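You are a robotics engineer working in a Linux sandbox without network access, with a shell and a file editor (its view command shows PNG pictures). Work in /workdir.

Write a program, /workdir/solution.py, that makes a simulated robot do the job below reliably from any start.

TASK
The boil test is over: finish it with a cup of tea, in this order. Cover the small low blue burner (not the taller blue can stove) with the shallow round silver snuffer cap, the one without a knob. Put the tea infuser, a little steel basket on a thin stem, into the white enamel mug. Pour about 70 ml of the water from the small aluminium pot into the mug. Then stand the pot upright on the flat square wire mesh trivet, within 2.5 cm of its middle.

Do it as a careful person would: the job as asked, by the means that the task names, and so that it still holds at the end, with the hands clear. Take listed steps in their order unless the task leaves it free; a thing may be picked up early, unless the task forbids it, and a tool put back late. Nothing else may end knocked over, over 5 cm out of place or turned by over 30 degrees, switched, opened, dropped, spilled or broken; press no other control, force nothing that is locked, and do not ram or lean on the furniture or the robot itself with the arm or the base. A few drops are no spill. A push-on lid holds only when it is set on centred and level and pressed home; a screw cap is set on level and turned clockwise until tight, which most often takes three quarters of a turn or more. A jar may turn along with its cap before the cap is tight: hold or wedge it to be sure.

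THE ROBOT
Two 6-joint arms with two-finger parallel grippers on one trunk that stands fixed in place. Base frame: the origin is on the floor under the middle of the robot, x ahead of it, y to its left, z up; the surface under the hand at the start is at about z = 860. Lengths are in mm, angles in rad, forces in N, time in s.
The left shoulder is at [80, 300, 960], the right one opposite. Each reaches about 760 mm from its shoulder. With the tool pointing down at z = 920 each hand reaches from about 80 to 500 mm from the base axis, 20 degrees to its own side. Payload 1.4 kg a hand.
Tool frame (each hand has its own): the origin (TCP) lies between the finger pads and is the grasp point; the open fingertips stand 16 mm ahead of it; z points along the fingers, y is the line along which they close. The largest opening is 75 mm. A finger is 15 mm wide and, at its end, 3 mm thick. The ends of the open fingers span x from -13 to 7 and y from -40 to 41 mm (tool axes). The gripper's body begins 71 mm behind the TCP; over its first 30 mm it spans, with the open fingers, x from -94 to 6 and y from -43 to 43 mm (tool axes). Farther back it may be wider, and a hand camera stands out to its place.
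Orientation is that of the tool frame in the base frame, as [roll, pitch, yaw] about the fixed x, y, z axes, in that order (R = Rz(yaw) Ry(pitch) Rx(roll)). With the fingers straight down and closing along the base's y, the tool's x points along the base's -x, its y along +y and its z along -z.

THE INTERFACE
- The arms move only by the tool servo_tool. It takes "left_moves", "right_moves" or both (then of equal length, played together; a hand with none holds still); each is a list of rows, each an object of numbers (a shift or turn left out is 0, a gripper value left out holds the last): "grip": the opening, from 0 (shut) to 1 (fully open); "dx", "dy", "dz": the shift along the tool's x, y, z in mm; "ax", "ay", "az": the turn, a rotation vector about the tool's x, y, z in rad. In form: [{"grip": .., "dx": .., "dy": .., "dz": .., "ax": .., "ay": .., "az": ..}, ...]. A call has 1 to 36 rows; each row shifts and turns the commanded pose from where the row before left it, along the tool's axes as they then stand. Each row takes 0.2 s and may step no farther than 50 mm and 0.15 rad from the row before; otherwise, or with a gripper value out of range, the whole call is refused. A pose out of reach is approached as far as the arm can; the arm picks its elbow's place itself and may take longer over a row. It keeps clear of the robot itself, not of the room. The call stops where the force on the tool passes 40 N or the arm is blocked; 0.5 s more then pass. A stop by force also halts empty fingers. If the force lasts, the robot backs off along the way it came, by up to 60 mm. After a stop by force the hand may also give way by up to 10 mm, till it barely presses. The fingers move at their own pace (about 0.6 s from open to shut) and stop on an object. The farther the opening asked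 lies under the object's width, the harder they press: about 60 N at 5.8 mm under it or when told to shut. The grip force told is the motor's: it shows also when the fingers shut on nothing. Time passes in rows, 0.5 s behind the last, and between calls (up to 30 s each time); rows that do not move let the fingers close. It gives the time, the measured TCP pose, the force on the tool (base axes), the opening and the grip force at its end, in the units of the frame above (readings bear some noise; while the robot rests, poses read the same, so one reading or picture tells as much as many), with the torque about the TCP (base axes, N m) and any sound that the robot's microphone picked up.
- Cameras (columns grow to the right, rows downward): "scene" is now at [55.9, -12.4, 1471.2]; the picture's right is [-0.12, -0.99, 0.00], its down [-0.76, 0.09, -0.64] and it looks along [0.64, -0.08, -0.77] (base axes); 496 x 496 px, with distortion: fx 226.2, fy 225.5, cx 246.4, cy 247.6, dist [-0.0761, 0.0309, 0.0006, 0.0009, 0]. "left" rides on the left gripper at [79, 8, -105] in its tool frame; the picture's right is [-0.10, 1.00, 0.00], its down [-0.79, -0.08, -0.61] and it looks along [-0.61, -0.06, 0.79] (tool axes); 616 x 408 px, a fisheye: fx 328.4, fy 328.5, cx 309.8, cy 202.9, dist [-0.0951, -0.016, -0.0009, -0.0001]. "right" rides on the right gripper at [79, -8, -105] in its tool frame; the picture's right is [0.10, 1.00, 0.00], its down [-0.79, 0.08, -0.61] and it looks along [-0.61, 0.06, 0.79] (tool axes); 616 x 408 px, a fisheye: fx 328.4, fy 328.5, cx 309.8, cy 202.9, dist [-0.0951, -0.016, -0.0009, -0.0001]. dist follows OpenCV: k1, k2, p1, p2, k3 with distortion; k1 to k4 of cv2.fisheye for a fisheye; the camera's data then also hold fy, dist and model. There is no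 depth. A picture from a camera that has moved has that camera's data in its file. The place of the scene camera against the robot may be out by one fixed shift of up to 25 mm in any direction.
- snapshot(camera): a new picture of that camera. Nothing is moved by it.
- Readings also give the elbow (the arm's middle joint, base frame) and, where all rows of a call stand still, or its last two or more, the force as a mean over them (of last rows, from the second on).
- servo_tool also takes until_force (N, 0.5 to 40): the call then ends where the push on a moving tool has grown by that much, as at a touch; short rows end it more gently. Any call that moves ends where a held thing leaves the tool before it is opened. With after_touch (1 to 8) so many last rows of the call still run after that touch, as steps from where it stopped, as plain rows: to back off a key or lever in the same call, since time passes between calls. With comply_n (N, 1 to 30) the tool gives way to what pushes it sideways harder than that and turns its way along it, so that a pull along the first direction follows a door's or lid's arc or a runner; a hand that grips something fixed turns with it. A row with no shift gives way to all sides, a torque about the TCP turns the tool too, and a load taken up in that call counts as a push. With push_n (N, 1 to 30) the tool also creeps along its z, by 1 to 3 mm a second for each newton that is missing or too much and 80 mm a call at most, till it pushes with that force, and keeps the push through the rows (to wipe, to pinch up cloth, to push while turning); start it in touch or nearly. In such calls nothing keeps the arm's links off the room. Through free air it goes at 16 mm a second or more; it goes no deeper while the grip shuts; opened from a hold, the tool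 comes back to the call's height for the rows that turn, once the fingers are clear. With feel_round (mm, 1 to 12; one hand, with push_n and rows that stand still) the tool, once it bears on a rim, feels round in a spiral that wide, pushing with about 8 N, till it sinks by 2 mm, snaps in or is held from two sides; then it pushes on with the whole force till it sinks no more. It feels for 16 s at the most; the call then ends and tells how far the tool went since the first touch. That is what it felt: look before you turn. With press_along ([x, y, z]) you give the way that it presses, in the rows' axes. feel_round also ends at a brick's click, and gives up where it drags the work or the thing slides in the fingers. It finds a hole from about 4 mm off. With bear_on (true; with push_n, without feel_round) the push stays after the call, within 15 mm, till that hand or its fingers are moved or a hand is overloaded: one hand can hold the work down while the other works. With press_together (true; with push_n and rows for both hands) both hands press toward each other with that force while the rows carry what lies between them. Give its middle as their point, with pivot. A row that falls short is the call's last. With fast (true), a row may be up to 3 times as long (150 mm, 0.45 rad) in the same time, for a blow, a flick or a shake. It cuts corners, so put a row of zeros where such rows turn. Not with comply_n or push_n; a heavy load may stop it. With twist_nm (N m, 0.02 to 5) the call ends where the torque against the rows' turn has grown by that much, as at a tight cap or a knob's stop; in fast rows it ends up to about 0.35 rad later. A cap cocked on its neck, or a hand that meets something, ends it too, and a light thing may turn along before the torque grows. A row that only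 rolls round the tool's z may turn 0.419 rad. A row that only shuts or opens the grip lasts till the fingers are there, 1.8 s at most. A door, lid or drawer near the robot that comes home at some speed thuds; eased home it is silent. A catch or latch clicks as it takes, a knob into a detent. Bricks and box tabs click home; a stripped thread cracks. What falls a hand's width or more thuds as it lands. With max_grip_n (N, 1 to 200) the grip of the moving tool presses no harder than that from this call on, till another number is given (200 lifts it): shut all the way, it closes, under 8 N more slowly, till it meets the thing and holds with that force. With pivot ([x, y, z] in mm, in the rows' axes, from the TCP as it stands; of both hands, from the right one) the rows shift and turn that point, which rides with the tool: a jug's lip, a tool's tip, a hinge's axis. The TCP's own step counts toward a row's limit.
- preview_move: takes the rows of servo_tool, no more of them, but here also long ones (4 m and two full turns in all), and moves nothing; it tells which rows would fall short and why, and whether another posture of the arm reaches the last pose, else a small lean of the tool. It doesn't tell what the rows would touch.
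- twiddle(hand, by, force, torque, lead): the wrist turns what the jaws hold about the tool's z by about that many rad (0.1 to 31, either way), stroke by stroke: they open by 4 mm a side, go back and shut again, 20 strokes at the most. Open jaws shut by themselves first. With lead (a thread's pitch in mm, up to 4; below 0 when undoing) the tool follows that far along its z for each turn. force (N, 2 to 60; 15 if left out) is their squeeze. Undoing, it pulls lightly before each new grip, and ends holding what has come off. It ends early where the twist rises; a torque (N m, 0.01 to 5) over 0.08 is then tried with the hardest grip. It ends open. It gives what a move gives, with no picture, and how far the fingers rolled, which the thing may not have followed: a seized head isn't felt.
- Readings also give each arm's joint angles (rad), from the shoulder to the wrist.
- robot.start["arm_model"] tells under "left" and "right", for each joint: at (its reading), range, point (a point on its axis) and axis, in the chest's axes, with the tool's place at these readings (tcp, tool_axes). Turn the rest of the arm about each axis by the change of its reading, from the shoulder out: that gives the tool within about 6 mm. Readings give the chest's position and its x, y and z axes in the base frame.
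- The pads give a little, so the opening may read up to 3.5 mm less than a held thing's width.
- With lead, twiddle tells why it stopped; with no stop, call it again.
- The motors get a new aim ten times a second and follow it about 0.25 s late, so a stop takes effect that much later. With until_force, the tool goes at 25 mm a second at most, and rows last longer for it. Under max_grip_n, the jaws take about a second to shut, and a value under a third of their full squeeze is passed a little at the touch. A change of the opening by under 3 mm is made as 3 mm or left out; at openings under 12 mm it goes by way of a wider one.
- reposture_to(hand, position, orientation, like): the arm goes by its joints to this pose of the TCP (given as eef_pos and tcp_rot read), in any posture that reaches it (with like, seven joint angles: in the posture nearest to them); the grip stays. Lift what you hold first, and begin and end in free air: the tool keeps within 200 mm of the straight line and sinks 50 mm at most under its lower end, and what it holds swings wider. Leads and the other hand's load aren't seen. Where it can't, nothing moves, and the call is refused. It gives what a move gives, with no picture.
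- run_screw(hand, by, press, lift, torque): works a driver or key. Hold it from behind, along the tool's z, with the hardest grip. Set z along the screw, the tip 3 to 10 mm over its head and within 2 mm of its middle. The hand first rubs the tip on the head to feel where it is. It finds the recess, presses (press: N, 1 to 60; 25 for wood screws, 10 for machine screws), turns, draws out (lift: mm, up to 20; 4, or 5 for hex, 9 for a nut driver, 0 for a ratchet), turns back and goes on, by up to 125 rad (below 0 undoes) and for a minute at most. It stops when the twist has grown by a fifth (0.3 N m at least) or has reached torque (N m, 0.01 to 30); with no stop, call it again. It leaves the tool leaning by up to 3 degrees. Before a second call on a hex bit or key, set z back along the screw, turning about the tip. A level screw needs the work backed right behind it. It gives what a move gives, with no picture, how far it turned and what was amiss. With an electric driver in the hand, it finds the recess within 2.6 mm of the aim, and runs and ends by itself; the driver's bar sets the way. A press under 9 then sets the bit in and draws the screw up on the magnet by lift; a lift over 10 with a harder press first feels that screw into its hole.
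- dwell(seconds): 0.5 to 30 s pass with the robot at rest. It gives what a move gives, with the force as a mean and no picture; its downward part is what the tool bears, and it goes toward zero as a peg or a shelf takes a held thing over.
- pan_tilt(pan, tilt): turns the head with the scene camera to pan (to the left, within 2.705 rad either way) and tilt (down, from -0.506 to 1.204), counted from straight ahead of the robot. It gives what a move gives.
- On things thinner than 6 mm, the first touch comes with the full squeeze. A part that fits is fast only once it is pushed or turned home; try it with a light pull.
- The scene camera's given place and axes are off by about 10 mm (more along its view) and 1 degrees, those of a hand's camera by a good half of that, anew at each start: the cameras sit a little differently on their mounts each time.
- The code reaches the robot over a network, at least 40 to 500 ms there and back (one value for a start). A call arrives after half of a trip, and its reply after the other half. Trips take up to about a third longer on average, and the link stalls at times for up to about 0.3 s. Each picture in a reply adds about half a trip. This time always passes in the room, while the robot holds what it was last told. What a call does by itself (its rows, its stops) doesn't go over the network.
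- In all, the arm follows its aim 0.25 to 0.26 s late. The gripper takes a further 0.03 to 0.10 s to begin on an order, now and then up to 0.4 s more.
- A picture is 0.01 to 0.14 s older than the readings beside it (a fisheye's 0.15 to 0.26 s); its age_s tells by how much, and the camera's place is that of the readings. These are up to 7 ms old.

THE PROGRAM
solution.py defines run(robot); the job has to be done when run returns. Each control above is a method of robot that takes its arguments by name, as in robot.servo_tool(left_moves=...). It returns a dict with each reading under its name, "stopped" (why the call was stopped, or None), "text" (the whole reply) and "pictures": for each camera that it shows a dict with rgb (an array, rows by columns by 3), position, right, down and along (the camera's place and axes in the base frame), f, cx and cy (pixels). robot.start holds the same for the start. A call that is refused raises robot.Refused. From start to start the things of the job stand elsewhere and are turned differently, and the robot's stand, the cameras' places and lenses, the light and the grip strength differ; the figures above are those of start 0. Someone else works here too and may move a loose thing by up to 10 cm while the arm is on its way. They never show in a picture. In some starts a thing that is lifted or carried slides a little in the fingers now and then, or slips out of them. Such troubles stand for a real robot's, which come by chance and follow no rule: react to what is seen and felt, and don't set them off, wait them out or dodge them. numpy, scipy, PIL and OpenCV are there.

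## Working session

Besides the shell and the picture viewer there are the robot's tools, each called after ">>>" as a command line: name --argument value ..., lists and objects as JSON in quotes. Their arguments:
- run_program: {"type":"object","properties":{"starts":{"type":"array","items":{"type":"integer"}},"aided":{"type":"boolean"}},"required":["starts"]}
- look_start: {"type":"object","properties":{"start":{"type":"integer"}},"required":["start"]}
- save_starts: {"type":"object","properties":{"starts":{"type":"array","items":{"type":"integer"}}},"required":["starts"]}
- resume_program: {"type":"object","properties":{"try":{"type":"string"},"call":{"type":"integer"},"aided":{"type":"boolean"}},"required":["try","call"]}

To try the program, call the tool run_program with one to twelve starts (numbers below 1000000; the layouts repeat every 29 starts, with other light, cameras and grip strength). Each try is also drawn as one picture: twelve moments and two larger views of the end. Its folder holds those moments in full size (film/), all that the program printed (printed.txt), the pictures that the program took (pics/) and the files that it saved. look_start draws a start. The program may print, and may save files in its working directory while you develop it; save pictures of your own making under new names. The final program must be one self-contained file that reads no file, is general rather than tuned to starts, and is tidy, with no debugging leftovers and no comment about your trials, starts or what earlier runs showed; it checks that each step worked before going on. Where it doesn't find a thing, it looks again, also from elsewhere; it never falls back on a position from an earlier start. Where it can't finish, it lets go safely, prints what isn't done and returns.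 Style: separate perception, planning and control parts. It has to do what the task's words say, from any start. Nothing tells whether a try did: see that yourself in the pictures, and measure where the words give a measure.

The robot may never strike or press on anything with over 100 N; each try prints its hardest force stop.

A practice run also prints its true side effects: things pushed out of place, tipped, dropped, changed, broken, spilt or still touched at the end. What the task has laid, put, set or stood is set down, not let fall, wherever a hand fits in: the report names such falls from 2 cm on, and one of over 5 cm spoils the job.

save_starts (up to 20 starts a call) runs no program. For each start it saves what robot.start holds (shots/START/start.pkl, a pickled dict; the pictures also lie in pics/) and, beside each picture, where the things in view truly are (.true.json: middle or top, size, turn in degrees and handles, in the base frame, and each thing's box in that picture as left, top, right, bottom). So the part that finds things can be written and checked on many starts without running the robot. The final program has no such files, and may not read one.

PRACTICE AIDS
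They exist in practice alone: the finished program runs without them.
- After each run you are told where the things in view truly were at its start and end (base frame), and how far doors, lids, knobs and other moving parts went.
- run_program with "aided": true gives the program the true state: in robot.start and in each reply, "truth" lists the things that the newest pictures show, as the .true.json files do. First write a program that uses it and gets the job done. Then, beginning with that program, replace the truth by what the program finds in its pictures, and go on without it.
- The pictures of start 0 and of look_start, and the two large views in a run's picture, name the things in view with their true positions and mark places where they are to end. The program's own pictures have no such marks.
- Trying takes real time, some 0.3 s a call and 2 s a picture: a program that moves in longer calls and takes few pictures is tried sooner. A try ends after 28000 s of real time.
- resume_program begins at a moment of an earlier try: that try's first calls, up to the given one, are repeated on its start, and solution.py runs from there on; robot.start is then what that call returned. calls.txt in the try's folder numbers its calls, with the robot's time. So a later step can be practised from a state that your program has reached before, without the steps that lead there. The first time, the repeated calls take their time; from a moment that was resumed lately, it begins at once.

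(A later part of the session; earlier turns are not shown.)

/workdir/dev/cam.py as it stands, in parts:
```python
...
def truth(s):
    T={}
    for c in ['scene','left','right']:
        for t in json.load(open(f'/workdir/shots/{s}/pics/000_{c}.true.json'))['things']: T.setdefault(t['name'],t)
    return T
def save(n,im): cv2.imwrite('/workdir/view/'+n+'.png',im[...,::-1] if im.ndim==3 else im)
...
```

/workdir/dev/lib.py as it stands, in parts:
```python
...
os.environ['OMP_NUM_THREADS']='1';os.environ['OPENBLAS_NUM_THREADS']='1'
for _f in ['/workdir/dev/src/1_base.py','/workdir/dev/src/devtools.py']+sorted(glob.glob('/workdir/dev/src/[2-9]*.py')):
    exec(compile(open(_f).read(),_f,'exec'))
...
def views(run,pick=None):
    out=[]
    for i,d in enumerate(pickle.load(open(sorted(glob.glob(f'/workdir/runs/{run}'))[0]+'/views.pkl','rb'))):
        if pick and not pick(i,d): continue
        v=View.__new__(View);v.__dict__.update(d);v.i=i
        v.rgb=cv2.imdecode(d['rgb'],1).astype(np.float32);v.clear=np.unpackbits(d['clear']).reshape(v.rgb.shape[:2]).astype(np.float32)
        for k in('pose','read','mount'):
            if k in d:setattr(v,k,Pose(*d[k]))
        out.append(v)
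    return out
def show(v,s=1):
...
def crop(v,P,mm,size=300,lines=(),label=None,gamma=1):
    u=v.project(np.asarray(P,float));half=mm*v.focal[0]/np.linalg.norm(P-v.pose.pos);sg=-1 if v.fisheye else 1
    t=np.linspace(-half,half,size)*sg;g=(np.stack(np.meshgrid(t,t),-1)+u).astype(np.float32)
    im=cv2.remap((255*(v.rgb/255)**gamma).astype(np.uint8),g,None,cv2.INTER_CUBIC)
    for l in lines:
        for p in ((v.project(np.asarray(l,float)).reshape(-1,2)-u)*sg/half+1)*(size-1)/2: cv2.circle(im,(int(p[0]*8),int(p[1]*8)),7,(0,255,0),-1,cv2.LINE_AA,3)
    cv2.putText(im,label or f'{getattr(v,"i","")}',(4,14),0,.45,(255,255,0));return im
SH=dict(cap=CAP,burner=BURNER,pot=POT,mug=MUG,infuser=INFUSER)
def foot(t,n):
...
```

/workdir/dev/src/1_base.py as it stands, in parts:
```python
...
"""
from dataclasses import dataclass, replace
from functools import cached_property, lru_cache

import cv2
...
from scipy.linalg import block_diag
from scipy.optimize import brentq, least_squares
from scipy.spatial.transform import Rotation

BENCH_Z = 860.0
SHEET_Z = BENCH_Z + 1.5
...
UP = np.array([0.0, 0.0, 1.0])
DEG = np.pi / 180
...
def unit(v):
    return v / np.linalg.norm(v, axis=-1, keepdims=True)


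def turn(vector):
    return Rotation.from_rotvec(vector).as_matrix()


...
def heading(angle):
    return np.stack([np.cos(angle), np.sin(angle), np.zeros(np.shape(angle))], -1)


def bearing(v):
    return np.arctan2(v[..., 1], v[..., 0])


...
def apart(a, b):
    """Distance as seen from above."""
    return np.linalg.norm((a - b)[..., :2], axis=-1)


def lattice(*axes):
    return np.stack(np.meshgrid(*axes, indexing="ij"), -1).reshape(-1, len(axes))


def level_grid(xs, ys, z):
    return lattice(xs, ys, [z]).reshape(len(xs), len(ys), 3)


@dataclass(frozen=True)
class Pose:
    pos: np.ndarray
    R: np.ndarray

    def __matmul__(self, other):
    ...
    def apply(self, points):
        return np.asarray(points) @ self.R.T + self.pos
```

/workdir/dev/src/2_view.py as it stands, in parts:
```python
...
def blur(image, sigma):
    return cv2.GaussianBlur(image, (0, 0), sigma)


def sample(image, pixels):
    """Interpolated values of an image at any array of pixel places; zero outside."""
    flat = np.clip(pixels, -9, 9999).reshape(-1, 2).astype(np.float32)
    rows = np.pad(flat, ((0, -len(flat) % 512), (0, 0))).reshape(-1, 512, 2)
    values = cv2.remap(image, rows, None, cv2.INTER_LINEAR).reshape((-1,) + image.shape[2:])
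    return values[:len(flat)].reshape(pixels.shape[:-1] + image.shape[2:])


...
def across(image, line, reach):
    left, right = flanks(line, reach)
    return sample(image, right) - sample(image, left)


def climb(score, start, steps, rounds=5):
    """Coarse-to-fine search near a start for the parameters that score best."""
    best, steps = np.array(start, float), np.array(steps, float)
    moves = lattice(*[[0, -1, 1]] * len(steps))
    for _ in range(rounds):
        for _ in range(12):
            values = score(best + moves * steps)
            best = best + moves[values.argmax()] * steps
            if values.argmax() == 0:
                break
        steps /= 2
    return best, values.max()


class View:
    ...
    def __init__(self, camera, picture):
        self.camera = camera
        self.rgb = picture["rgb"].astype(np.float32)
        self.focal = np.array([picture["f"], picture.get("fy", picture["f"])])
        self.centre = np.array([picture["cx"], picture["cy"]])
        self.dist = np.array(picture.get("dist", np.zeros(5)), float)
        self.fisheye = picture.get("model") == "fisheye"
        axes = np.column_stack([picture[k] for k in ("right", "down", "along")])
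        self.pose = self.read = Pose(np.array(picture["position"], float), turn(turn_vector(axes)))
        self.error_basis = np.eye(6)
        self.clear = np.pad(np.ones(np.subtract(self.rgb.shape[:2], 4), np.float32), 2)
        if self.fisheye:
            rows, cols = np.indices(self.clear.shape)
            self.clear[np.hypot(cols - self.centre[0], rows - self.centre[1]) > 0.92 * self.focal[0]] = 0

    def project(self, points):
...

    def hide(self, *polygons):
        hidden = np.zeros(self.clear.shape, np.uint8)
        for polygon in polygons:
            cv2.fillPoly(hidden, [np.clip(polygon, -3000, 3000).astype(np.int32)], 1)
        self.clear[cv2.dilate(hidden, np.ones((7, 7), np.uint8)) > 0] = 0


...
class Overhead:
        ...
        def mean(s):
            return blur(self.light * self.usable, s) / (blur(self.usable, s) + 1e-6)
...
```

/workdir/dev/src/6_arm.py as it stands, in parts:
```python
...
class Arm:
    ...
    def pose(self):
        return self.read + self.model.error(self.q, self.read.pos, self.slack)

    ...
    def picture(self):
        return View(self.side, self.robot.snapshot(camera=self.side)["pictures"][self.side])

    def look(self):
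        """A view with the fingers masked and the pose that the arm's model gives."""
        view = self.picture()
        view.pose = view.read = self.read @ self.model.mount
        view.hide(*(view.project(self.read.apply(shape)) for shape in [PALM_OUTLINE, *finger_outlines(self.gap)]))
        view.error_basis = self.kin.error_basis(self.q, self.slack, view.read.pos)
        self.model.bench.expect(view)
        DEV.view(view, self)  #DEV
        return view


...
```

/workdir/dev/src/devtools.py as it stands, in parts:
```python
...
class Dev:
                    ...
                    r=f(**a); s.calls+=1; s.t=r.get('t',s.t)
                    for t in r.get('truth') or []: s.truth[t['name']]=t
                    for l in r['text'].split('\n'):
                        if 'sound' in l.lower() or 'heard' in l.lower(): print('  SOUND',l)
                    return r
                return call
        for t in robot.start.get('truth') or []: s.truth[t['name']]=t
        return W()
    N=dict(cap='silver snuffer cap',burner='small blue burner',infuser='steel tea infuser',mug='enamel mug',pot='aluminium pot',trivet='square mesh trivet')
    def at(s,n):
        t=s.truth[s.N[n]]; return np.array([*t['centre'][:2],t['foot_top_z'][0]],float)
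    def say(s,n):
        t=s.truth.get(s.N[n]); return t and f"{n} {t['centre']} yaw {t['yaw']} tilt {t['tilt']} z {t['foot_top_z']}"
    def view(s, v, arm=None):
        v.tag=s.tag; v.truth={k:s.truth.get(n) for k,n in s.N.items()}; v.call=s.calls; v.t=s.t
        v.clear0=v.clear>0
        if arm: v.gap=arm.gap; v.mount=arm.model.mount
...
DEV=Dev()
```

View /workdir/view/a.png

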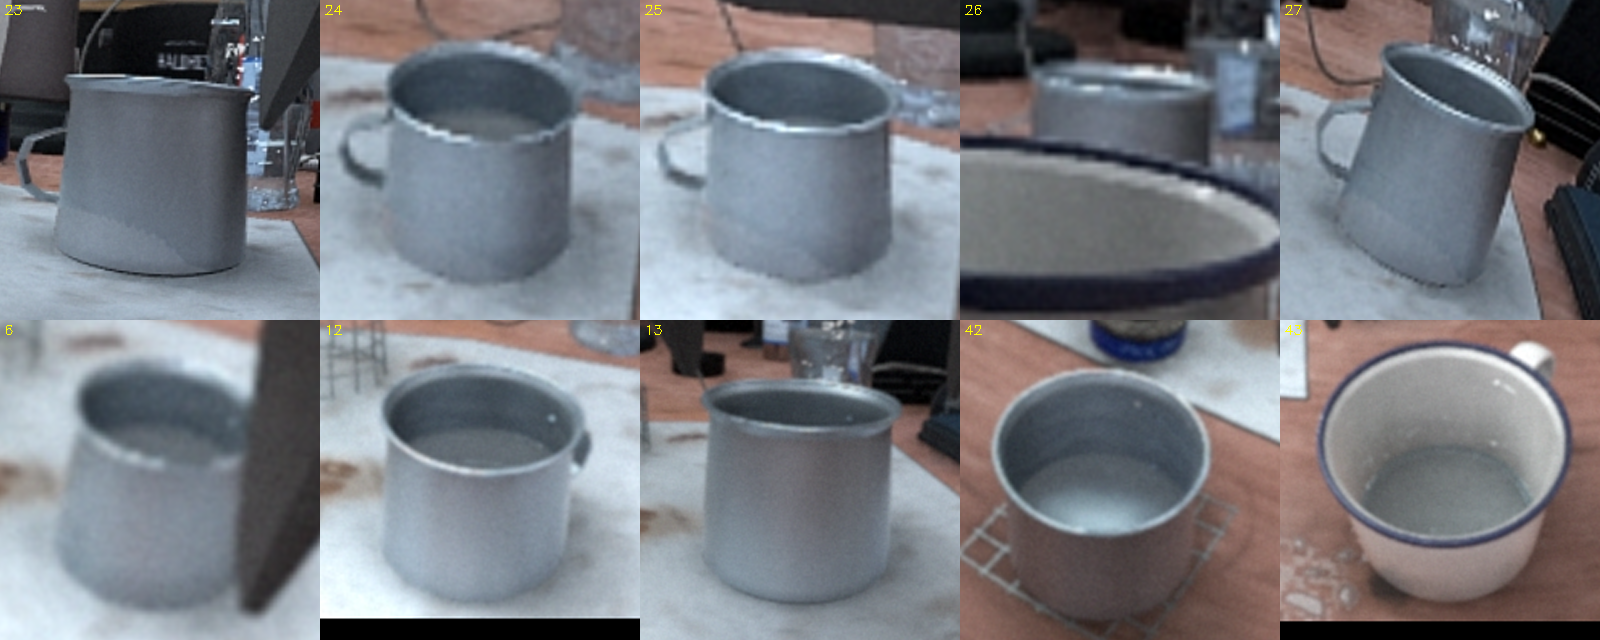

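```bash
cd /workdir/dev; cat > src/3_things.py <<'E'
# ======================================================================================
# Perception: the things of the job
# ======================================================================================

def ramp(value, zero, one):
    return np.clip((value - zero) / (one - zero), 0, 1)


def thin_dips(image):
    return cv2.morphologyEx(image, cv2.MORPH_BLACKHAT, np.ones((7, 7), np.uint8))


class Cues:
    """Colour classes and edge directions of a picture; the bench's wood is the reference for light and colour."""

    WOOD = np.array([1.26, 0.91, 0.83], np.float32)

    def __init__(self, rgb):
        smooth = blur(rgb, 1.5) + 4
        redness = np.log(smooth[..., 0] / smooth[..., 1])
        wood = (redness > 0.15) & (redness < 0.6) & (smooth[..., 0] > 70)
        reference = np.median(smooth[wood], axis=0) if wood.sum() > 300 else 125 * self.WOOD
        self.rgb = (rgb + 4) / reference * self.WOOD
        r, g, b = np.moveaxis(blur(self.rgb, 0.7) + 0.05, -1, 0)
        light, redness = (r + g + b) / 3 - 0.05, np.log(r / g)
        grey = ramp(redness, 0.24, 0.12) * ramp(np.abs(np.log(b / g)), 0.35, 0.2)
        blue = ramp(np.log(b / np.maximum(r, g)), 0.15, 0.4)
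        white = grey * ramp(light, 0.85, 1.15)
        self.classes = dict(
            blue=blue, grey=grey, white=white, dark=ramp(light, 0.8, 0.5), lit=ramp(light, 0.45, 0.75),
            metal=grey * ramp(light, 0.4, 0.7), dull=ramp(light, 1.1, 0.8) * (1 - blue),
            line=ramp(np.log(blur(r, 3) / r), 0.02, 0.15) * ramp(np.log(b / g), -0.03, 0.06),
            wire=np.tanh((thin_dips(redness) + thin_dips(np.log(r)) * ramp(blur(white, 5), 0.5, 0.8)) / 0.15))
        self.fields = {}

    def edges(self, sigma):
        """The colour gradient's doubled angle as a vector, with its square as the third channel."""
        if sigma not in self.fields:
            gy, gx = np.gradient(np.log(blur(self.rgb, sigma) + 0.15), axis=(0, 1))
            gx, gy = (sigma * (2 * g - g.mean(-1, keepdims=True)) for g in (gx, gy))
            self.fields[sigma] = np.stack([gx * gx - gy * gy, 2 * gx * gy, gx * gx + gy * gy], -1).mean(-2)
        return self.fields[sigma]


def arc(radius, height, first=-180, last=180, pieces=24):
    """Points (radius, angle, height) round a thing's axis; angle 0 faces the camera, 90 degrees is its outline."""
    return np.column_stack(np.broadcast_arrays(radius, np.linspace(first, last, pieces + 1) * DEG, height))


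def upright(radius, angle, low, high, pieces=4):
    return np.column_stack(np.broadcast_arrays(radius, angle * DEG, np.linspace(low, high, pieces + 1)))


def sides(radius, low, high, pieces=4):
    return [upright(radius, angle, low, high, pieces) for angle in (-90, 90)]


def facing(points, view, feet, axes):
    """Where such points lie for each supposed foot and axis of the thing."""
    axes = np.broadcast_to(axes, feet.shape)
    toward = view.pose.pos - feet
    toward -= axes * (toward * axes).sum(-1, keepdims=True)
    distance = np.linalg.norm(toward, axis=-1, keepdims=True) + 1e-6
    radius, angle, height = points.T
    angle = angle - np.sin(angle) * np.arcsin(np.minimum(radius / distance, 0.8))
    local = np.stack(np.broadcast_arrays(radius * np.cos(angle), radius * np.sin(angle), height), -1)
    return feet[:, None] + local @ np.stack([toward / distance, np.cross(axes, toward / distance), axes], 1)


def edges_along(view, lines, sigma, power=1.0):
    """For each piece of the lines: how well an edge of the view runs along it, and whether it is in sight."""
    pixels = view.project(lines)
    middle = (pixels[:, 1:] + pixels[:, :-1]) / 2
    dx, dy = np.moveaxis(unit(np.diff(pixels, axis=1) + 1e-9), -1, 0)
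    c, s, energy = np.moveaxis(sample(view.cues.edges(sigma), middle), -1, 0)
    return (c * (dy * dy - dx * dx) - 2 * s * dx * dy) / (energy + 0.012 ** 2) ** power, sample(view.clear, middle)


@dataclass(frozen=True, eq=False)
class Shape:
    """A round thing. Its pose is that of its foot, with z along its axis and x toward its handle."""

    name: str
    floor: float    # the height of what it stands on at first
    body: list      # cylinders (radius, from height, to height)
    lines: list     # the edges that it shows
    colours: list   # colour classes, each with the points that have it
    handle: list = ()  # its handle's middle line (radius, height)

    @property
    def radius(self):
        return self.body[0][0]

    @property
    def height(self):
        return self.body[-1][2]

    def outlines(self, view, pose):
        for radius, low, high in self.body:
            rings = facing(np.vstack([arc(radius, low), arc(radius, high)]), view, pose.pos[None], pose.z)
            yield cv2.convexHull(view.project(rings[0]).astype(np.float32))[:, 0]

    def in_sight(self, view, pose):
        return self.edge_fit(view, pose.pos[None], pose.z)[1][0]

    def colour_fit(self, view, feet, axes):
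        fit = 1.0
        for name, points in self.colours:
            pixels = view.project(facing(points, view, feet, axes))
            seen = sample(view.clear, pixels)
            share = ((sample(view.cues.classes[name], pixels) * seen).sum(1) + 0.3) / (seen.sum(1) + 0.6)
            fit = fit * (0.1 + 0.9 * share)
        return fit ** 0.5

    def edge_fit(self, view, feet, axes, sigma=1.0, power=1.0):
        parts = [edges_along(view, facing(line, view, feet, axes), sigma, power) for line in self.lines]
        along, seen = (np.hstack(part) for part in zip(*parts))
        return (along * seen).mean(1) / np.maximum(seen.mean(1), 0.75), seen.mean(1)

    def fit(self, views, feet, axes=UP):
        """The fit of each supposed foot and axis, over the views that show it."""
        axes = np.broadcast_to(axes, feet.shape)
        total, weight = np.zeros(len(feet)), np.zeros(len(feet))
        for view in views:
            sight = sample(view.clear, view.project(feet + axes * self.height / 2)) > 0.5
            if not sight.any():
                continue
            colour = np.zeros(len(feet))
            colour[sight] = self.colour_fit(view, feet[sight], axes[sight])
            sigmas = view.edge_width(feet)
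            for sigma in np.unique(sigmas[colour > 0.35]):
                some = (colour > 0.35) & (sigmas == sigma)
                total[some] += colour[some] * self.edge_fit(view, feet[some], axes[some], float(sigma))[0]
            weight += sight
        return total / np.maximum(weight, np.sqrt(len(views)))

    def find(self, views, centre, reach):
        """The fit and pose of the best standing place within reach of a centre."""
        span = np.arange(-reach, reach + 1, 3.5)
        feet = centre + lattice(span, span, [0])
        feet = feet[on_bench(feet)]
        foot, fit = climb(lambda f: self.fit(views, f), feet[self.fit(views, feet).argmax()], [2, 2, 0], 3)
        return fit, Pose(foot, np.eye(3))

    def pinpoint(self, view, pose, hinge=None):
        """The fit and pose that one close view gives near a supposed pose; the thing may have tipped about a hinge."""
        middle = pose.apply(UP * self.height / 2)
        ray = unit(middle - view.pose.pos)
        side = unit(np.cross(ray, pose.z))
        basis = np.array([side, np.cross(side, ray), ray])
        hinge, tips = (side, [0]) if hinge is None else (hinge, np.arange(-24, 25, 4) * DEG)

        def placed(steps):
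            axes = Rotation.from_rotvec(steps[:, 3:] * hinge).apply(pose.z)
            return middle + steps[:, :3] @ basis - axes * self.height / 2, axes

        def score(steps, sigma, power):
            return self.edge_fit(view, *placed(steps), sigma, power)[0] / (1 + ((steps / [60, 40, 40, 1.2]) ** 2).sum(1))

        wide, tip_step = float(view.edge_width(middle)), 2 * DEG * (len(tips) > 1)
        steps = lattice(np.arange(-10, 11, 2), np.arange(-12, 13, 2), [-6, 0, 6], tips)
        best, _ = climb(lambda s: score(s, wide, 1), steps[score(steps, wide, 1).argmax()], [1, 1, 3, tip_step], 2)
        best, _ = climb(lambda s: score(s, 1.0, 0.75), best, [0.4, 0.4, 1.5, tip_step / 2], 3)
        feet, axes = placed(best[None])
        fit = self.colour_fit(view, feet, axes) * self.edge_fit(view, feet, axes, wide)[0]
        return fit[0], Pose(feet[0], turn(best[3] * hinge) @ pose.R)

    def with_handle(self, views, pose):
        """The pose turned to where the views show the handle, or to where they can't see it."""
        bearings = np.arange(-180, 180, 3) * DEG
        radius, height = np.transpose(self.handle)
        lines = pose.pos + heading(bearings)[:, None] * radius[:, None] + height[:, None] * UP
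        evidence = np.zeros(len(bearings))
        for view in views:
            along, seen = edges_along(view, lines, float(view.edge_width(pose.pos)))
            beside = edges_along(view.without(*self.outlines(view, pose), margin=1), lines, 1.0)[1]
            in_front = heading(bearings) @ (view.pose.pos - pose.pos) > 1.5 * self.radius
            evidence += ((along - 0.15) * np.where(in_front[:, None], seen, beside)).mean(1)
        self.__dict__['ev'] = evidence  #DEV
        return Pose(pose.pos, turn(UP * bearings[gaussian_filter1d(evidence, 1.5, mode="wrap").argmax()]))


class Mesh:
    """The trivet, a flat square of crossed wires."""

    name, floor, radius, height = "trivet", BENCH_Z, 40.0, 2.0
    body = handle = ()
    WIRES = np.linspace(-38, 38, 7)
    CELL = 1.5

    def outlines(self, view, pose):
        return []

    def in_sight(self, view, pose):
        return sample(view.clear, view.project(pose.apply(lattice(self.WIRES, self.WIRES, [1])))).mean()

    def pattern(self, yaw):
        span = np.arange(-60, 61, self.CELL)
        local = (level_grid(span, span, 0) @ turn(UP * yaw))[..., :2]
        off_wire = np.abs(local[..., None] - self.WIRES).min((-1, -2))
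        wires = (np.exp(-(off_wire / 1.5) ** 2) * (np.abs(local).max(-1) < 40)).astype(np.float32)
        return wires - blur(wires, 4)

    def find(self, views, centre, reach):
        span = np.arange(-reach - 60, reach + 61, self.CELL)
        grid = level_grid(centre[0] + span, centre[1] + span, BENCH_Z + 1)
        total, weight = np.zeros((2, len(span), len(span)), np.float32)
        for view in views:
            pixels = view.project(grid)
            seen = sample(view.clear, pixels) * on_bench(grid) * (300 / np.linalg.norm(grid - view.pose.pos, axis=-1)) ** 4
            total += sample(view.cues.classes["wire"], pixels) * seen
            weight += seen
        wires, seen = total / (weight + 1e-6), (weight > 1e-3).astype(np.float32)
        wires = (wires - blur(wires, 4) / (blur(seen, 4) + 1e-6)) * seen
        spread = np.sqrt(cv2.boxFilter(wires ** 2 + 0.03 ** 2, -1, (65, 65), normalize=False))[40:-40, 40:-40]
        found = []
        for yaw in np.arange(0, 90, 2.5) * DEG:
            pattern = self.pattern(yaw)
            fits = cv2.matchTemplate(wires, pattern, cv2.TM_CCORR) / spread / np.linalg.norm(pattern)
            _, fit, _, (j, i) = cv2.minMaxLoc(fits)
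            found.append((fit, Pose(grid[i + 40, j + 40] - UP, turn(UP * yaw))))
        return max(found, key=lambda one: one[0])


CAP = Shape("snuffer cap", SHEET_Z, [(32.3, 0, 19)],
            [arc(32, 17.5), arc(32.1, 0.3, -85, 85, 12), *sides(32.1, 2, 16, 3)],
            [("metal", np.vstack([arc(r, 18, pieces=6)[1:] for r in (10, 24)]))])
BURNER = Shape("burner", SHEET_Z, [(24.5, 0, 22)],
               [arc(24.2, 18, 95, 265, 12), arc(24.2, 17, -85, 85, 10), arc(24.1, 0.5, -85, 85, 12), *sides(24.2, 2, 16, 3)],
               [("blue", np.vstack([arc(24.2, z, -60, 60, 4) for z in (6, 11)])), ("dull", arc(19.5, 18.5, pieces=10)[1:]),
                ("lit", np.vstack([arc(34, 0, -90, 90, 4), arc(32, 22, 100, 260, 6)]))])
POT = Shape("pot", SHEET_Z, [(33.5, 0, 58.5)],
            [arc(34, 57.5, 95, 265, 12), arc(31.5, 58, -90, 90, 12), arc(31, 1, -85, 85, 14), *sides(31.4, 5, 52, 7)],
            [("metal", np.vstack([arc(31, z, -50, 50, 3) for z in (12, 40)])), ("grey", arc(22, 58, pieces=8)[1:]),
             ("dull", arc(22, 58, pieces=8)[1:])],
            [(33, 44), (37, 43), (40.5, 40), (43, 35), (43.3, 31), (42.5, 26.5), (39.5, 22.5), (36, 20), (33, 19)])
MUG = Shape("mug", BENCH_Z, [(43, 0, 80)],
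            [arc(43, 78.5), arc(39.5, 78.5), arc(39.5, 1.5, -85, 85, 12), *sides(40.6, 8, 72, 6)],
            [("white", arc(33, 78.5, 60, 300, 8)), ("line", arc(41.4, 78.5, pieces=16)[1:])],
            [(45, 66), (54, 67), (63, 63), (69, 55), (71, 45), (68, 35), (61, 26), (53, 21), (45, 19)])
INFUSER = Shape("infuser", BENCH_Z, [(14.5, 0, 32), (2, 32, 83), (5, 83, 105)],
                [arc(14.5, 31.5, pieces=12), arc(13.8, 0.5, -80, 80, 5), *sides(14, 3, 28, 3), *sides(4.8, 85, 103, 4),
                 *sides(1.8, 45, 80, 4)],
                [("dark", upright(0, 0, 88, 101, 3)), ("grey", upright(0, 0, 88, 101, 3)),
                 ("metal", arc(9, 33, -130, 130, 6)), ("lit", np.vstack(sides(11, 60, 100, 3)))])
TRIVET = Mesh()

POT_BORE, POT_FLOOR, POT_LIP = 30.5, 1.5, 58.0


def water_in_pot(view, pose):
    """How clearly the water's edge shows on the pot's far wall, and the volume that its height gives."""
    heights = np.arange(POT_FLOOR, POT_LIP - 2, 0.25)
    wall = facing(arc(POT_BORE, 0, 110, 250, 40), view, pose.pos + heights[:, None] * UP, UP)
    rays = view.pose.pos - wall
    at_rim = wall + rays * (POT_LIP - heights)[:, None, None] / rays[..., 2:]
    pixels = view.project(wall)
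    seen = sample(view.clear, pixels) * (apart(at_rim, pose.pos) < POT_BORE - 2.5)
    light = sample(np.log(view.cues.rgb.mean(-1)), pixels)
    both = seen[:-8] * seen[8:]
    step = (np.tanh((light[:-8] - light[8:]) / 0.1) * both).sum(1) / (both.sum(1) + 5)
    view.prof = heights[4:-4], step  #DEV
    return step.max(), np.pi * POT_BORE ** 2 * (heights[4 + step.argmax()] - POT_FLOOR) / 1000


E
python3 - <<'E'
import re
p='/workdir/dev/src/1_base.py';s=open(p).read()
s=s.replace("from dataclasses import dataclass, replace\nfrom functools import cached_property, lru_cache\n","from copy import copy\nfrom dataclasses import dataclass\nfrom itertools import product\n")
s=s.replace("from scipy.optimize import brentq, least_squares\n","from scipy.ndimage import gaussian_filter1d\nfrom scipy.optimize import brentq\n")
s=s.replace('''@dataclass(frozen=True)
class Pose:
    pos: np.ndarray
    R: np.ndarray
''','''def on_bench(places):
    """Whether places lie in the part of the bench that the hands can work in."""
    return (places[..., 0] > 280) & (places[..., 0] < 850) & (np.abs(places[..., 1]) < 460)


@dataclass(frozen=True)
class Pose:
    pos: np.ndarray
    R: np.ndarray

    @property
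    def z(self):
        return self.R[:, 2]
''')
open(p,'w').write(s)
p='/workdir/dev/src/2_view.py';s=open(p).read()
s=s.replace('''    def hide(self, *polygons):
        hidden = np.zeros(self.clear.shape, np.uint8)
        for polygon in polygons:
            cv2.fillPoly(hidden, [np.clip(polygon, -3000, 3000).astype(np.int32)], 1)
        self.clear[cv2.dilate(hidden, np.ones((7, 7), np.uint8)) > 0] = 0
''','''    def edge_width(self, places):
        """The blur, in pixels, that suits the edges of things at these places."""
        pixels_per_mm = self.focal[0] / np.linalg.norm(places - self.pose.pos, axis=-1)
        return np.array([0.8, 1.5, 2.5])[np.digitize(pixels_per_mm, [0.7, 1.4])]

    def without(self, *polygons, margin=3):
        """The same view with these parts out of sight."""
        hidden = np.zeros(self.clear.shape, np.uint8)
        for polygon in polygons:
            cv2.fillPoly(hidden, [np.clip(polygon, -3000, 3000).astype(np.int32)], 1)
        view = copy(self)
        view.clear = self.clear * (cv2.dilate(hidden, np.ones((2 * margin + 1,) * 2, np.uint8)) == 0)
        return view
''')
s=s.replace('''        self.rgb = picture["rgb"].astype(np.float32)
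''','''        self.rgb = picture["rgb"].astype(np.float32)
        self.cues = Cues(self.rgb)
''')
s=s.replace("moves = lattice(*[[0, -1, 1]] * len(steps))","moves = lattice(*[[0, -1, 1] if step else [0] for step in steps])")
open(p,'w').write(s)
p='/workdir/dev/src/6_arm.py';s=open(p).read()
s=s.replace("        view.hide(*","        view = view.without(*")
open(p,'w').write(s)
p='/workdir/dev/lib.py';s=open(p).read()
s=s.replace("        out.append(v)\n","        v.cues=Cues(v.rgb);out.append(v)\n").replace("infuser=INFUSER)","infuser=INFUSER,trivet=TRIVET)")
open(p,'w').write(s)
E
cat > t2.py <<'E'
from lib import *
ims=[]
for run,s in(('007*',4),('006*',0)):
  V=views(run);T=truth(s)
  for n,S in SH.items():
    c=foot(T[Dev.N[n]],n);t=time.time()
    f,p=S.find(V[1:11],np.array([560,0,S.floor]),460)
    print(n,c,p.pos,round(f,2),round(time.time()-t,1))
    if S.handle:
        for W in (V[1:11],V[1:13] if s==0 else V[1:]):
            q=S.with_handle(W,p);print('  handle',bearing(q.R[:,0])/DEG,T[Dev.N[n]]['yaw']+90*(n=='pot'),S.ev[::5].round(1))
        r,h=np.transpose(S.handle);ims+=[crop(v,p.pos+UP*S.height/2,S.radius*2,260,[q.apply(np.c_[r,0*r,h])]) for v in V[1:13 if s==0 else 99] if S.in_sight(v,p)>.9 and abs(q.R[:,0]@unit(v.pose.pos-p.pos))<.55][-3:]
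    for v in V[11:15 if s==0 else 99]:
        if S.in_sight(v,p)>.6 and np.linalg.norm(v.pose.pos-p.pos)<260:
            t=time.time();f,q=S.pinpoint(v,p) if n!='trivet' else S.find([v],p.pos,30);print('   ',v.i,int(np.linalg.norm(v.pose.pos-p.pos)),round(f,2),q.pos-p.pos,round(time.time()-t,2),np.round(water_in_pot(v,q),2) if n=='pot' else '')
v=V[42];f,p=POT.find([v],np.array([497,-70,862.]),30);f,p=POT.pinpoint(v,p);print(f,p.pos,water_in_pot(v,p));f,q=TRIVET.find([v.without(*POT.outlines(v,p))],p.pos,120);print(f,q.pos)
save('a',grid(ims,6))
E
python3 t2.py
```

```text
cap [626.  174.  861.5] [623.5 164.  861.5] 0.64 2.6
    15 219 0.7 [-1.51  1.98 -1.87] 0.06 
    16 184 0.78 [-1.51  0.52  1.27] 0.06 
    19 253 0.78 [-0.99 -3.99  1.55] 0.06 
burner [628.   45.  861.5] [624.5  35.  861.5] 0.79 1.5
    16 251 0.66 [ 2.96 -3.93 -0.42] 0.07 
    17 243 0.87 [-0.61 -0.52  1.45] 0.09 
    18 185 0.87 [-1.21 -0.8   1.28] 0.07 
    19 161 0.81 [ 0.08 -0.07  1.64] 0.07 
    22 212 0.76 [-0.1   0.25  0.36] 0.07 
    23 193 0.59 [-1.19  1.19 -1.31] 0.07 
pot [718.54 -60.78 861.5 ] [711.5 -74.  861.5] 0.6 1.6
  handle 123.0 73.0 [-0.7 -1.  -1.2 -0.9 -2.2 -1.8 -1.4 -0.5 -0.5 -0.5 -0.1  0.   0.  -0.4 -0.9 -1.  -1.4 -1.6 -2.1 -0.   1.1 -0.1 -0.9 -0.6]
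  handle 129.0 73.0 [-2.3 -1.6 -1.7 -3.5 -4.7 -5.1 -3.7 -2.6 -1.9 -0.9 -0.1  0.   0.  -0.8 -2.3 -3.1 -4.2 -4.5 -4.4 -1.2 -0.3  0.  -1.8 -1.2]
    18 240 0.47 [-1.52  0.84  1.28] 0.03 [0.   2.92]
    19 222 0.24 [-2.42  0.88  1.34] 0.03 [0.   2.92]
    22 205 0.54 [0.82 0.71 0.44] 0.02 [  0.03 127.86]
    23 187 0.35 [ 1.76  2.61 -1.42] 0.03 [0.   2.92]
mug [ 444.94 -144.78  860.  ] [ 438.  -151.5  860. ] 0.59 1.5
  handle -114.0 -108.0 [-1.2 -1.  -1.4 -1.5 -0.3 -0.7  0.1 -0.1 -0.2 -0.2 -0.4 -0.6 -1.2 -1.1 -1.9 -1.8 -0.8 -1.5 -2.1 -1.6 -1.2 -0.7 -0.8 -1.3]
  handle -114.0 -108.0 [-2.7 -2.5 -2.9 -2.6 -0.6 -0.1  0.8 -0.3 -0.9 -0.5 -0.9 -1.2 -2.  -2.2 -3.  -2.5 -1.  -2.9 -2.2 -2.7 -2.5 -1.2 -0.5 -2.7]
    25 242 0.57 [-2.07 -2.49  0.29] 0.07 
    26 227 0.79 [-1.74 -1.51  0.52] 0.02 
infuser [382. 184. 860.] [380.5 179.  860. ] 0.54 1.4
    12 248 0.77 [-0.66 -0.06  1.13] 0.08 
    13 218 0.66 [ 1.42 -0.87  0.2 ] 0.08 
trivet [495.  30. 860.] [491.5  23.  860. ] 0.76 0.7
    15 237 0.65 [12.  0.  0.] 0.08 
    27 191 0.75 [12.  -1.5  0. ] 0.08 
cap [626.   78.  861.5] [619.5  81.5 861.5] 0.67 2.7
burner [604.  -21.  861.5] [598.  -17.5 861.5] 0.77 1.3
    13 189 0.83 [0.73 0.36 0.62] 0.06 
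pot [ 653.29 -146.3   861.5 ] [ 647.  -141.   861.5] 0.63 1.5
  handle -45.00000000000001 -70.0 [-1.4 -2.1 -1.7 -2.4 -1.5 -0.7 -0.5 -0.3 -0.2  0.1 -0.   0.  -0.2 -0.6 -0.8 -1.3 -1.3 -0.1  0.1 -1.2 -0.4 -1.4 -0.6 -0.8]
  handle -48.0 -70.0 [-1.5 -2.2 -1.8 -2.6 -1.2 -0.5 -0.7 -0.8 -0.3  0.1 -0.   0.  -0.2 -0.6 -0.8 -1.3 -1.3 -0.1 -0.4 -1.5 -0.5 -1.6 -0.9 -0.9]
    12 246 0.63 [ 5.93  0.1  -2.5 ] 0.06 [ 0.69 86.21]
    13 185 0.57 [ 0.18 -1.9   1.43] 0.02 [  0.01 122.74]
    14 142 0.5 [ 1.83 -3.38 -3.23] 0.06 [  0.02 151.24]
mug [ 501.06 -333.6   860.  ] [ 498. -331.  860.] 0.65 1.1
  handle -29.999999999999996 -36.0 [-1.3 -1.  -1.8 -0.5 -0.3 -0.4 -0.3  0.1  0.   0.   1.  -0.9 -1.4 -1.9 -1.9 -1.7 -1.1 -0.7 -1.  -1.5  0.1 -0.5 -2.  -2.3]
  handle -29.999999999999996 -36.0 [-1.3 -1.  -1.8 -0.5 -0.3 -0.4 -0.3  0.1  0.   0.   1.  -0.9 -1.4 -1.9 -1.9 -1.7 -1.1 -0.7 -1.  -1.5  0.1 -0.5 -2.  -2.3]
infuser [535. 124. 860.] [527.5 127.  860. ] 0.64 1.5
trivet [495. -70. 860.] [488.5 -67.  860. ] 0.79 0.8
0.34794225504547094 [484.95 -69.16 861.7 ] (np.float32(0.55848914), np.float64(49.68193162203238))
0.3816567063331604 [489.45 -67.66 860.  ]
```

View /workdir/view/a.png

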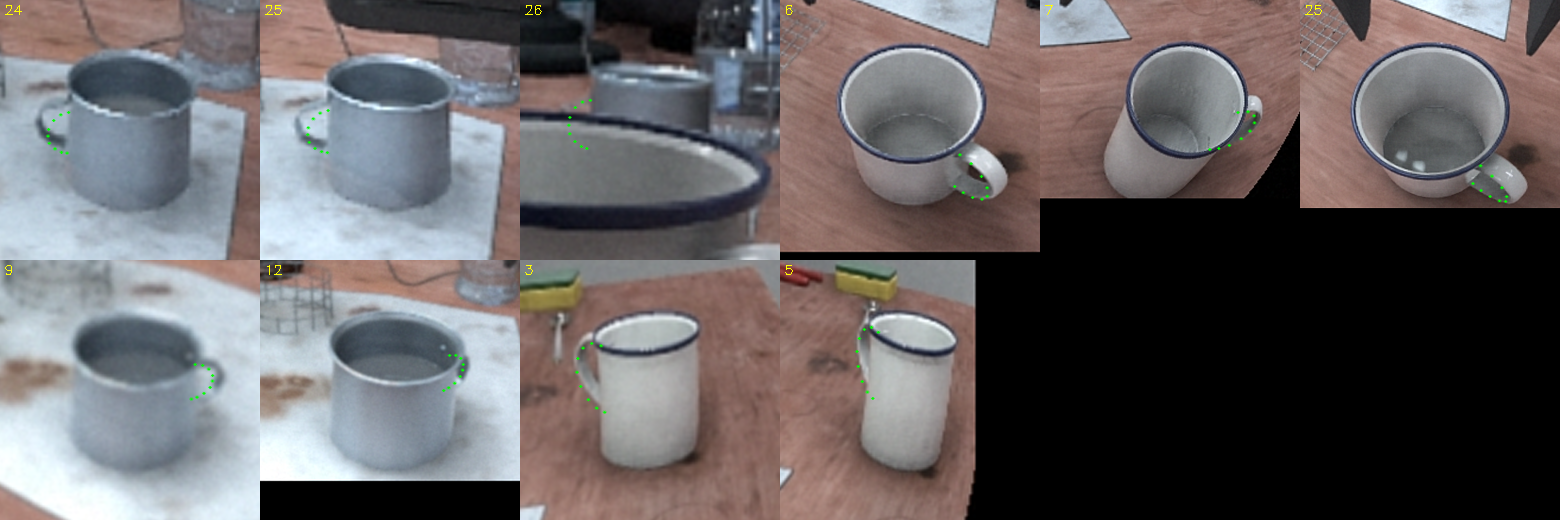

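```bash
cd /workdir/dev; cat > t3.py <<'E'
from lib import *
ims=[]
for run,s in(('007*',4),('006*',0)):
  V=views(run);T=truth(s);W=V[1:14] if s==0 else V[1:]
  for n in('pot','mug'):
    S=SH[n];f,p=S.find(W,foot(T[Dev.N[n]],n),20);y=T[Dev.N[n]]['yaw']+90*(n=='pot')
    r0=31.5 if n=='pot' else 41
    P=lattice((y+np.arange(-45,46,3))*DEG,*( (np.arange(10,26,1.),np.arange(26,42,1.),np.arange(9,18,1.)) if n=='pot' else (np.arange(24,38,1.),np.arange(38,56,1.),np.arange(18,32,1.))))
    a=np.linspace(12,168,11)*DEG
    lines=p.pos+heading(P[:,0])[:,None]*(r0+P[:,1:2]*np.sin(a))[...,None]+(P[:,2:3]+P[:,3:4]*np.cos(a))[...,None]*UP
    e=0
    for v in W:
        al,seen=edges_along(v.without(*S.outlines(v,p),margin=0),lines,1.,.8);e=e+(al*seen).mean(1)
    k=np.argsort(-e)[:30];print(n,y,P[k[0]]/[DEG,1,1,1],P[k].mean(0)/[DEG,1,1,1],e.max())
    ims+=[crop(v,p.pos+UP*S.height/2,S.radius*2,260,[lines[k[0]]]) for v in W if S.in_sight(v,p)>.9 and abs(heading(P[k[0],0])@unit(v.pose.pos-p.pos))<.55][-2:-1 if s else 9][:1]
for i,c in((12,[650,-143,861.5]),(42,[492,-70,862.])):
    v=V[i];f,p=POT.find([v],np.array(c),30);print(f,p.pos);f,p=POT.pinpoint(v,p);cl,vol=water_in_pot(v,p);print(f,p.pos,cl,vol,v.prof[1][::6].round(1));h=vol*1000/np.pi/POT_BORE**2+POT_FLOOR
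    ims.append(crop(v,p.pos+UP*30,48,520,[facing(l,v,p.pos[None],UP) for l in POT.lines+[arc(POT_BORE,h,110,250,8)]]))
v=V[43];f,p=MUG.find([v],np.array([498,-331,860.]),30);f,p=MUG.pinpoint(v,p);print(f,p.pos)
P=lattice(np.arange(35,41,.25),np.arange(0,40,.25));e=[np.mean(edges_along(v,facing(arc(r,z,100,260,30),v,p.pos[None],UP),1.,.75)[0]) for r,z in P];print(P[np.argsort(e)[-6:]].T)
ims.append(crop(v,p.pos+UP*40,62,520,[facing(l,v,p.pos[None],UP) for l in MUG.lines+[arc(*P[np.argmax(e)],110,250,8)]]))
V=views('007*');v=V[25];f,p=MUG.find([v],np.array([438,-151,860.]),30);f,p=MUG.pinpoint(v,p)
P=lattice(np.arange(32,41,.25),np.arange(0,40,.25));e=[np.mean(edges_along(v,facing(arc(r,z,80,280,30),v,p.pos[None],UP),1.,.75)[0]) for r,z in P];print('empty',P[np.argsort(e)[-6:]].T)
save('a',np.hstack([grid(ims[:4],2)]+ims[4:]))
E
python3 t3.py
```

```text
pot 73.0 [106.  19.  28.  15.] [106.2  17.9  26.9  14.1] 4.467744069091499
mug -108.0 [-114.   31.   51.   30.] [-114.     32.43   51.43   29.6 ] 1.9570438153284926
pot -70.0 [-43.  19.  28.  12.] [-48.1   15.87  32.7   12.13] 0.6271583656068029
mug -36.0 [-30.  33.  51.  27.] [-29.2   32.83  51.93  26.37] 1.149927113855695
0.6278999231074017 [ 648.  -143.5  861.5]
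0.5996868427516235 [ 650.38 -141.48  859.04] 0.707908 91.32708018755953 [ 0.   0.   0.   0.   0.   0.   0.   0.  -0.   0.4  0.3  0.  -0.   0.   0.1  0.1  0.   0.3  0.3  0.5  0.7  0.6  0.2 -0.  -0.2 -0.1 -0.2 -0.1  0.   0.1  0.  -0.1 -0.1 -0.4 -0.6]
0.37363238005269056 [485. -71. 862.]
0.34794225504547094 [484.95 -69.16 861.7 ] 0.55848914 49.68193162203238 [ 0.2  0.1  0.2  0.2  0.1  0.   0.   0.1  0.1  0.3  0.5  0.6  0.3  0.2  0.  -0.1 -0.1 -0.1 -0.1 -0.1 -0.1 -0.   0.   0.  -0.  -0.2 -0.2 -0.2 -0.1  0.   0.  -0.1 -0.1  0.  -0.2]
0.6099936440161787 [ 495.54 -332.77  860.71]
[[35.5  35.   35.25 35.25 35.   35.  ]
 [22.75 24.   23.   23.25 23.5  23.75]]
empty [[40.   40.   40.   39.75 39.75 39.75]
 [ 2.5   3.    2.75  3.    3.5   3.25]]
```

View /workdir/view/a.png

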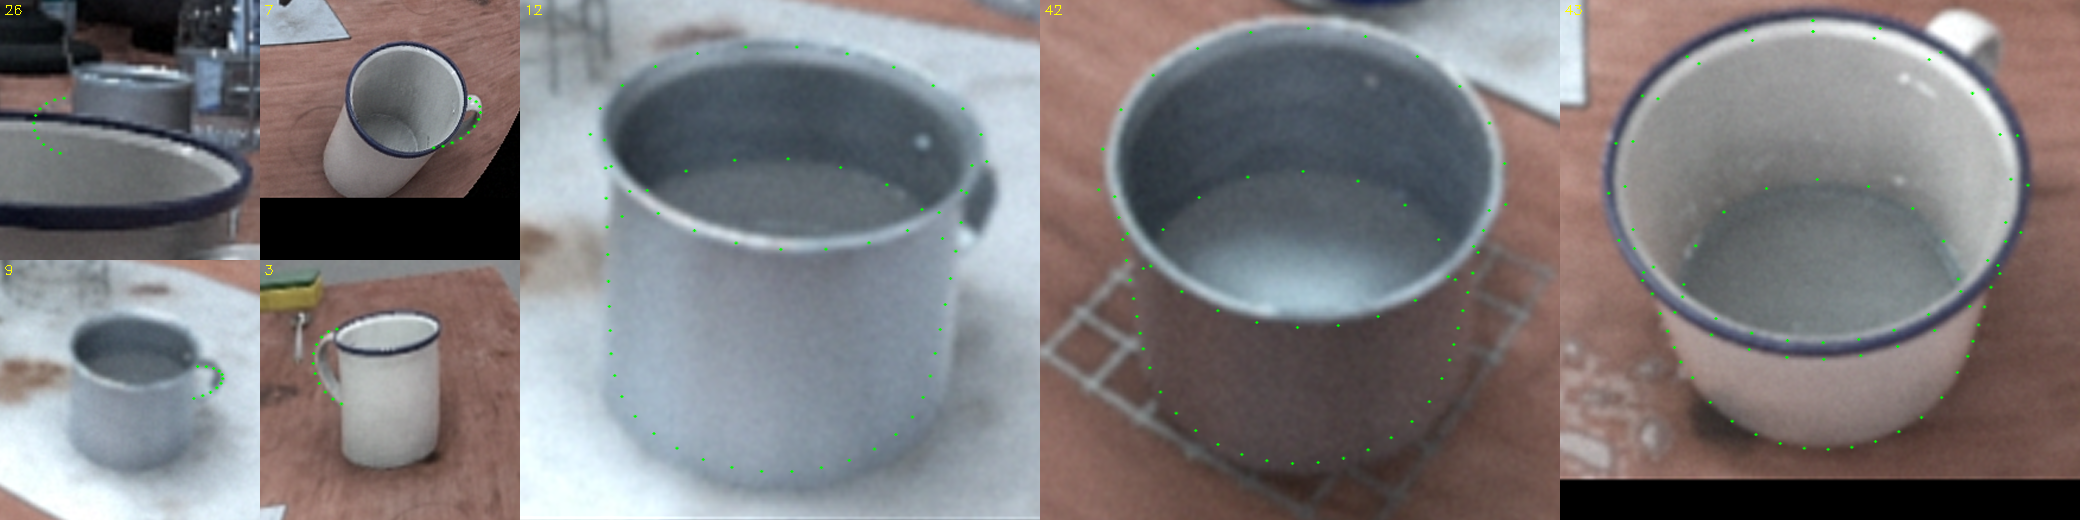

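```bash
cd /workdir/dev; cat > t3.py <<'E'
from lib import *
ims=[]
V=views('006*')
def rect(v,p,z,half=42,n=520):
    t=np.linspace(half,-half,n);im=sample(v.rgb,v.project(level_grid(p[0]+t,p[1]+t,p[2]+z))).astype(np.uint8)
    for r in (30,34):
        for a in np.arange(0,360,15)*DEG: cv2.circle(im,(int(n/2+r*n/2/half*np.cos(a)),int(n/2+r*n/2/half*np.sin(a))),1,(0,255,0),-1)
    return im
ims.append(crop(V[14],np.array([649,-144,890.]),48,520))
ims.append(crop(V[41],np.array([488,-69,890.]),48,520))
ims.append(rect(V[42],np.array([484.95,-69.16,861.7]),58))
save('a',np.hstack(ims))
E
python3 t3.py
```

```text
(no output)
```

View /workdir/view/a.png

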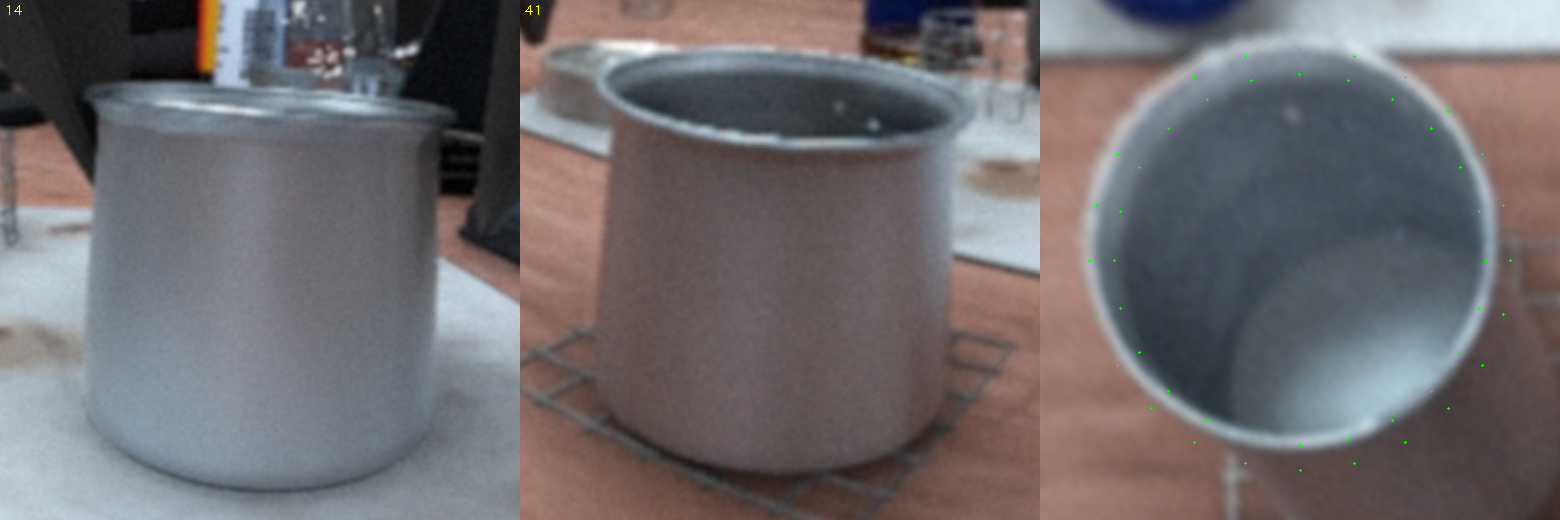

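```bash
cd /workdir/dev; cat > t3.py <<'E'
from lib import *
from dataclasses import replace
V=views('006*');U=views('007*')
D=[(V[i],[648,-143,861.5]) for i in (12,13,14)]+[(V[i],[486,-69,862]) for i in (41,42)]+[(U[i],[711.5,-74,861.5]) for i in (18,22,23,27,25)]
S=replace(POT,lines=[arc(32.5,57.5,95,265,12),arc(31,58,-90,90,12),arc(33,1,-85,85,14)]+[np.array([[np.interp(z,[4,20,36,52],[34,33.6,32.2,30.2]),a*DEG,z] for z in range(4,53,6)]) for a in(-90,90)])
def strength(v,line,p):
    px=v.project(facing(line,v,p.pos[None],p.z));g=np.abs(across(np.log(blur(v.cues.rgb,.6)+.1),px,.7)).mean(-1);s=sample(v.clear,(px[:,1:]+px[:,:-1])/2);return (np.sqrt(g)*s).sum()
for it in range(3):
    P=[S.pinpoint(v,Pose(np.array(c,float),np.eye(3))) for v,c in D]
    print([(round(f,2),(p.pos-c).round(1).tolist()) for (f,p),(v,c) in zip(P,D)]) if it==2 else 0
    P=[p for f,p in P]
    def best(fn,opts): return opts[np.argmax([sum(strength(v,l,p) for (v,c),p in zip(D,P) for l in fn(*o)) for o in opts])]
    far=best(lambda r,z:[arc(r,z,80,280,20)],lattice(np.arange(31.5,34.5,.25),np.arange(56.5,59.1,.25)))
    near=best(lambda r,z:[arc(r,z,-90,90,20)],lattice(np.arange(29,32,.25),np.arange(56.5,59.6,.25)))
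    base=best(lambda r,z:[arc(r,z,-85,85,20)],lattice(np.arange(31,35,.25),np.arange(0,3,.25)))
    Z=np.arange(4,53,6);R=[best(lambda r:sides(r,z-2,z+2,3),lattice(np.arange(28.5,36,.1)))[0] for z in Z]
    print(far,near,base,np.round(R,1))
    S=replace(S,lines=[arc(*far,95,265,12),arc(*near,-90,90,12),arc(*base,-85,85,14)]+[np.c_[R,0*Z+a*DEG,Z] for a in(-90,90)])
save('a',np.hstack([crop(D[i][0],P[i].pos+UP*30,48,420,[facing(l,D[i][0],P[i].pos[None],UP) for l in S.lines]) for i in (0,2,3,4)]))
E
python3 t3.py
```

```text
[32.  58.5] [31.25 58.  ] [33.   0.5] [33.9 33.8 33.  32.8 32.2 32.  31.3 30.9 30.8]
[32.5 58.5] [31. 58.] [33.  0.] [33.6 33.4 33.  32.6 31.9 31.6 31.1 30.6 30.8]
[(np.float64(0.62), [-2.8, -0.8, 1.1]), (np.float64(0.6), [0.4, 0.1, 0.8]), (np.float64(0.5), [2.1, -1.5, -3.6]), (np.float64(0.61), [1.1, 0.4, 1.8]), (np.float64(0.35), [-0.4, -1.5, 1.0]), (np.float64(0.48), [0.6, 0.9, 0.5]), (np.float64(0.54), [3.1, 1.7, -0.5]), (np.float64(0.34), [0.4, 1.9, -1.6]), (np.float64(0.61), [0.5, 0.7, 0.2]), (np.float64(0.65), [-0.3, 0.9, 0.9])]
[32.25 58.75] [31. 58.] [33.25  0.  ] [33.3 33.3 32.7 32.5 31.9 31.6 31.  30.5 30.5]
```

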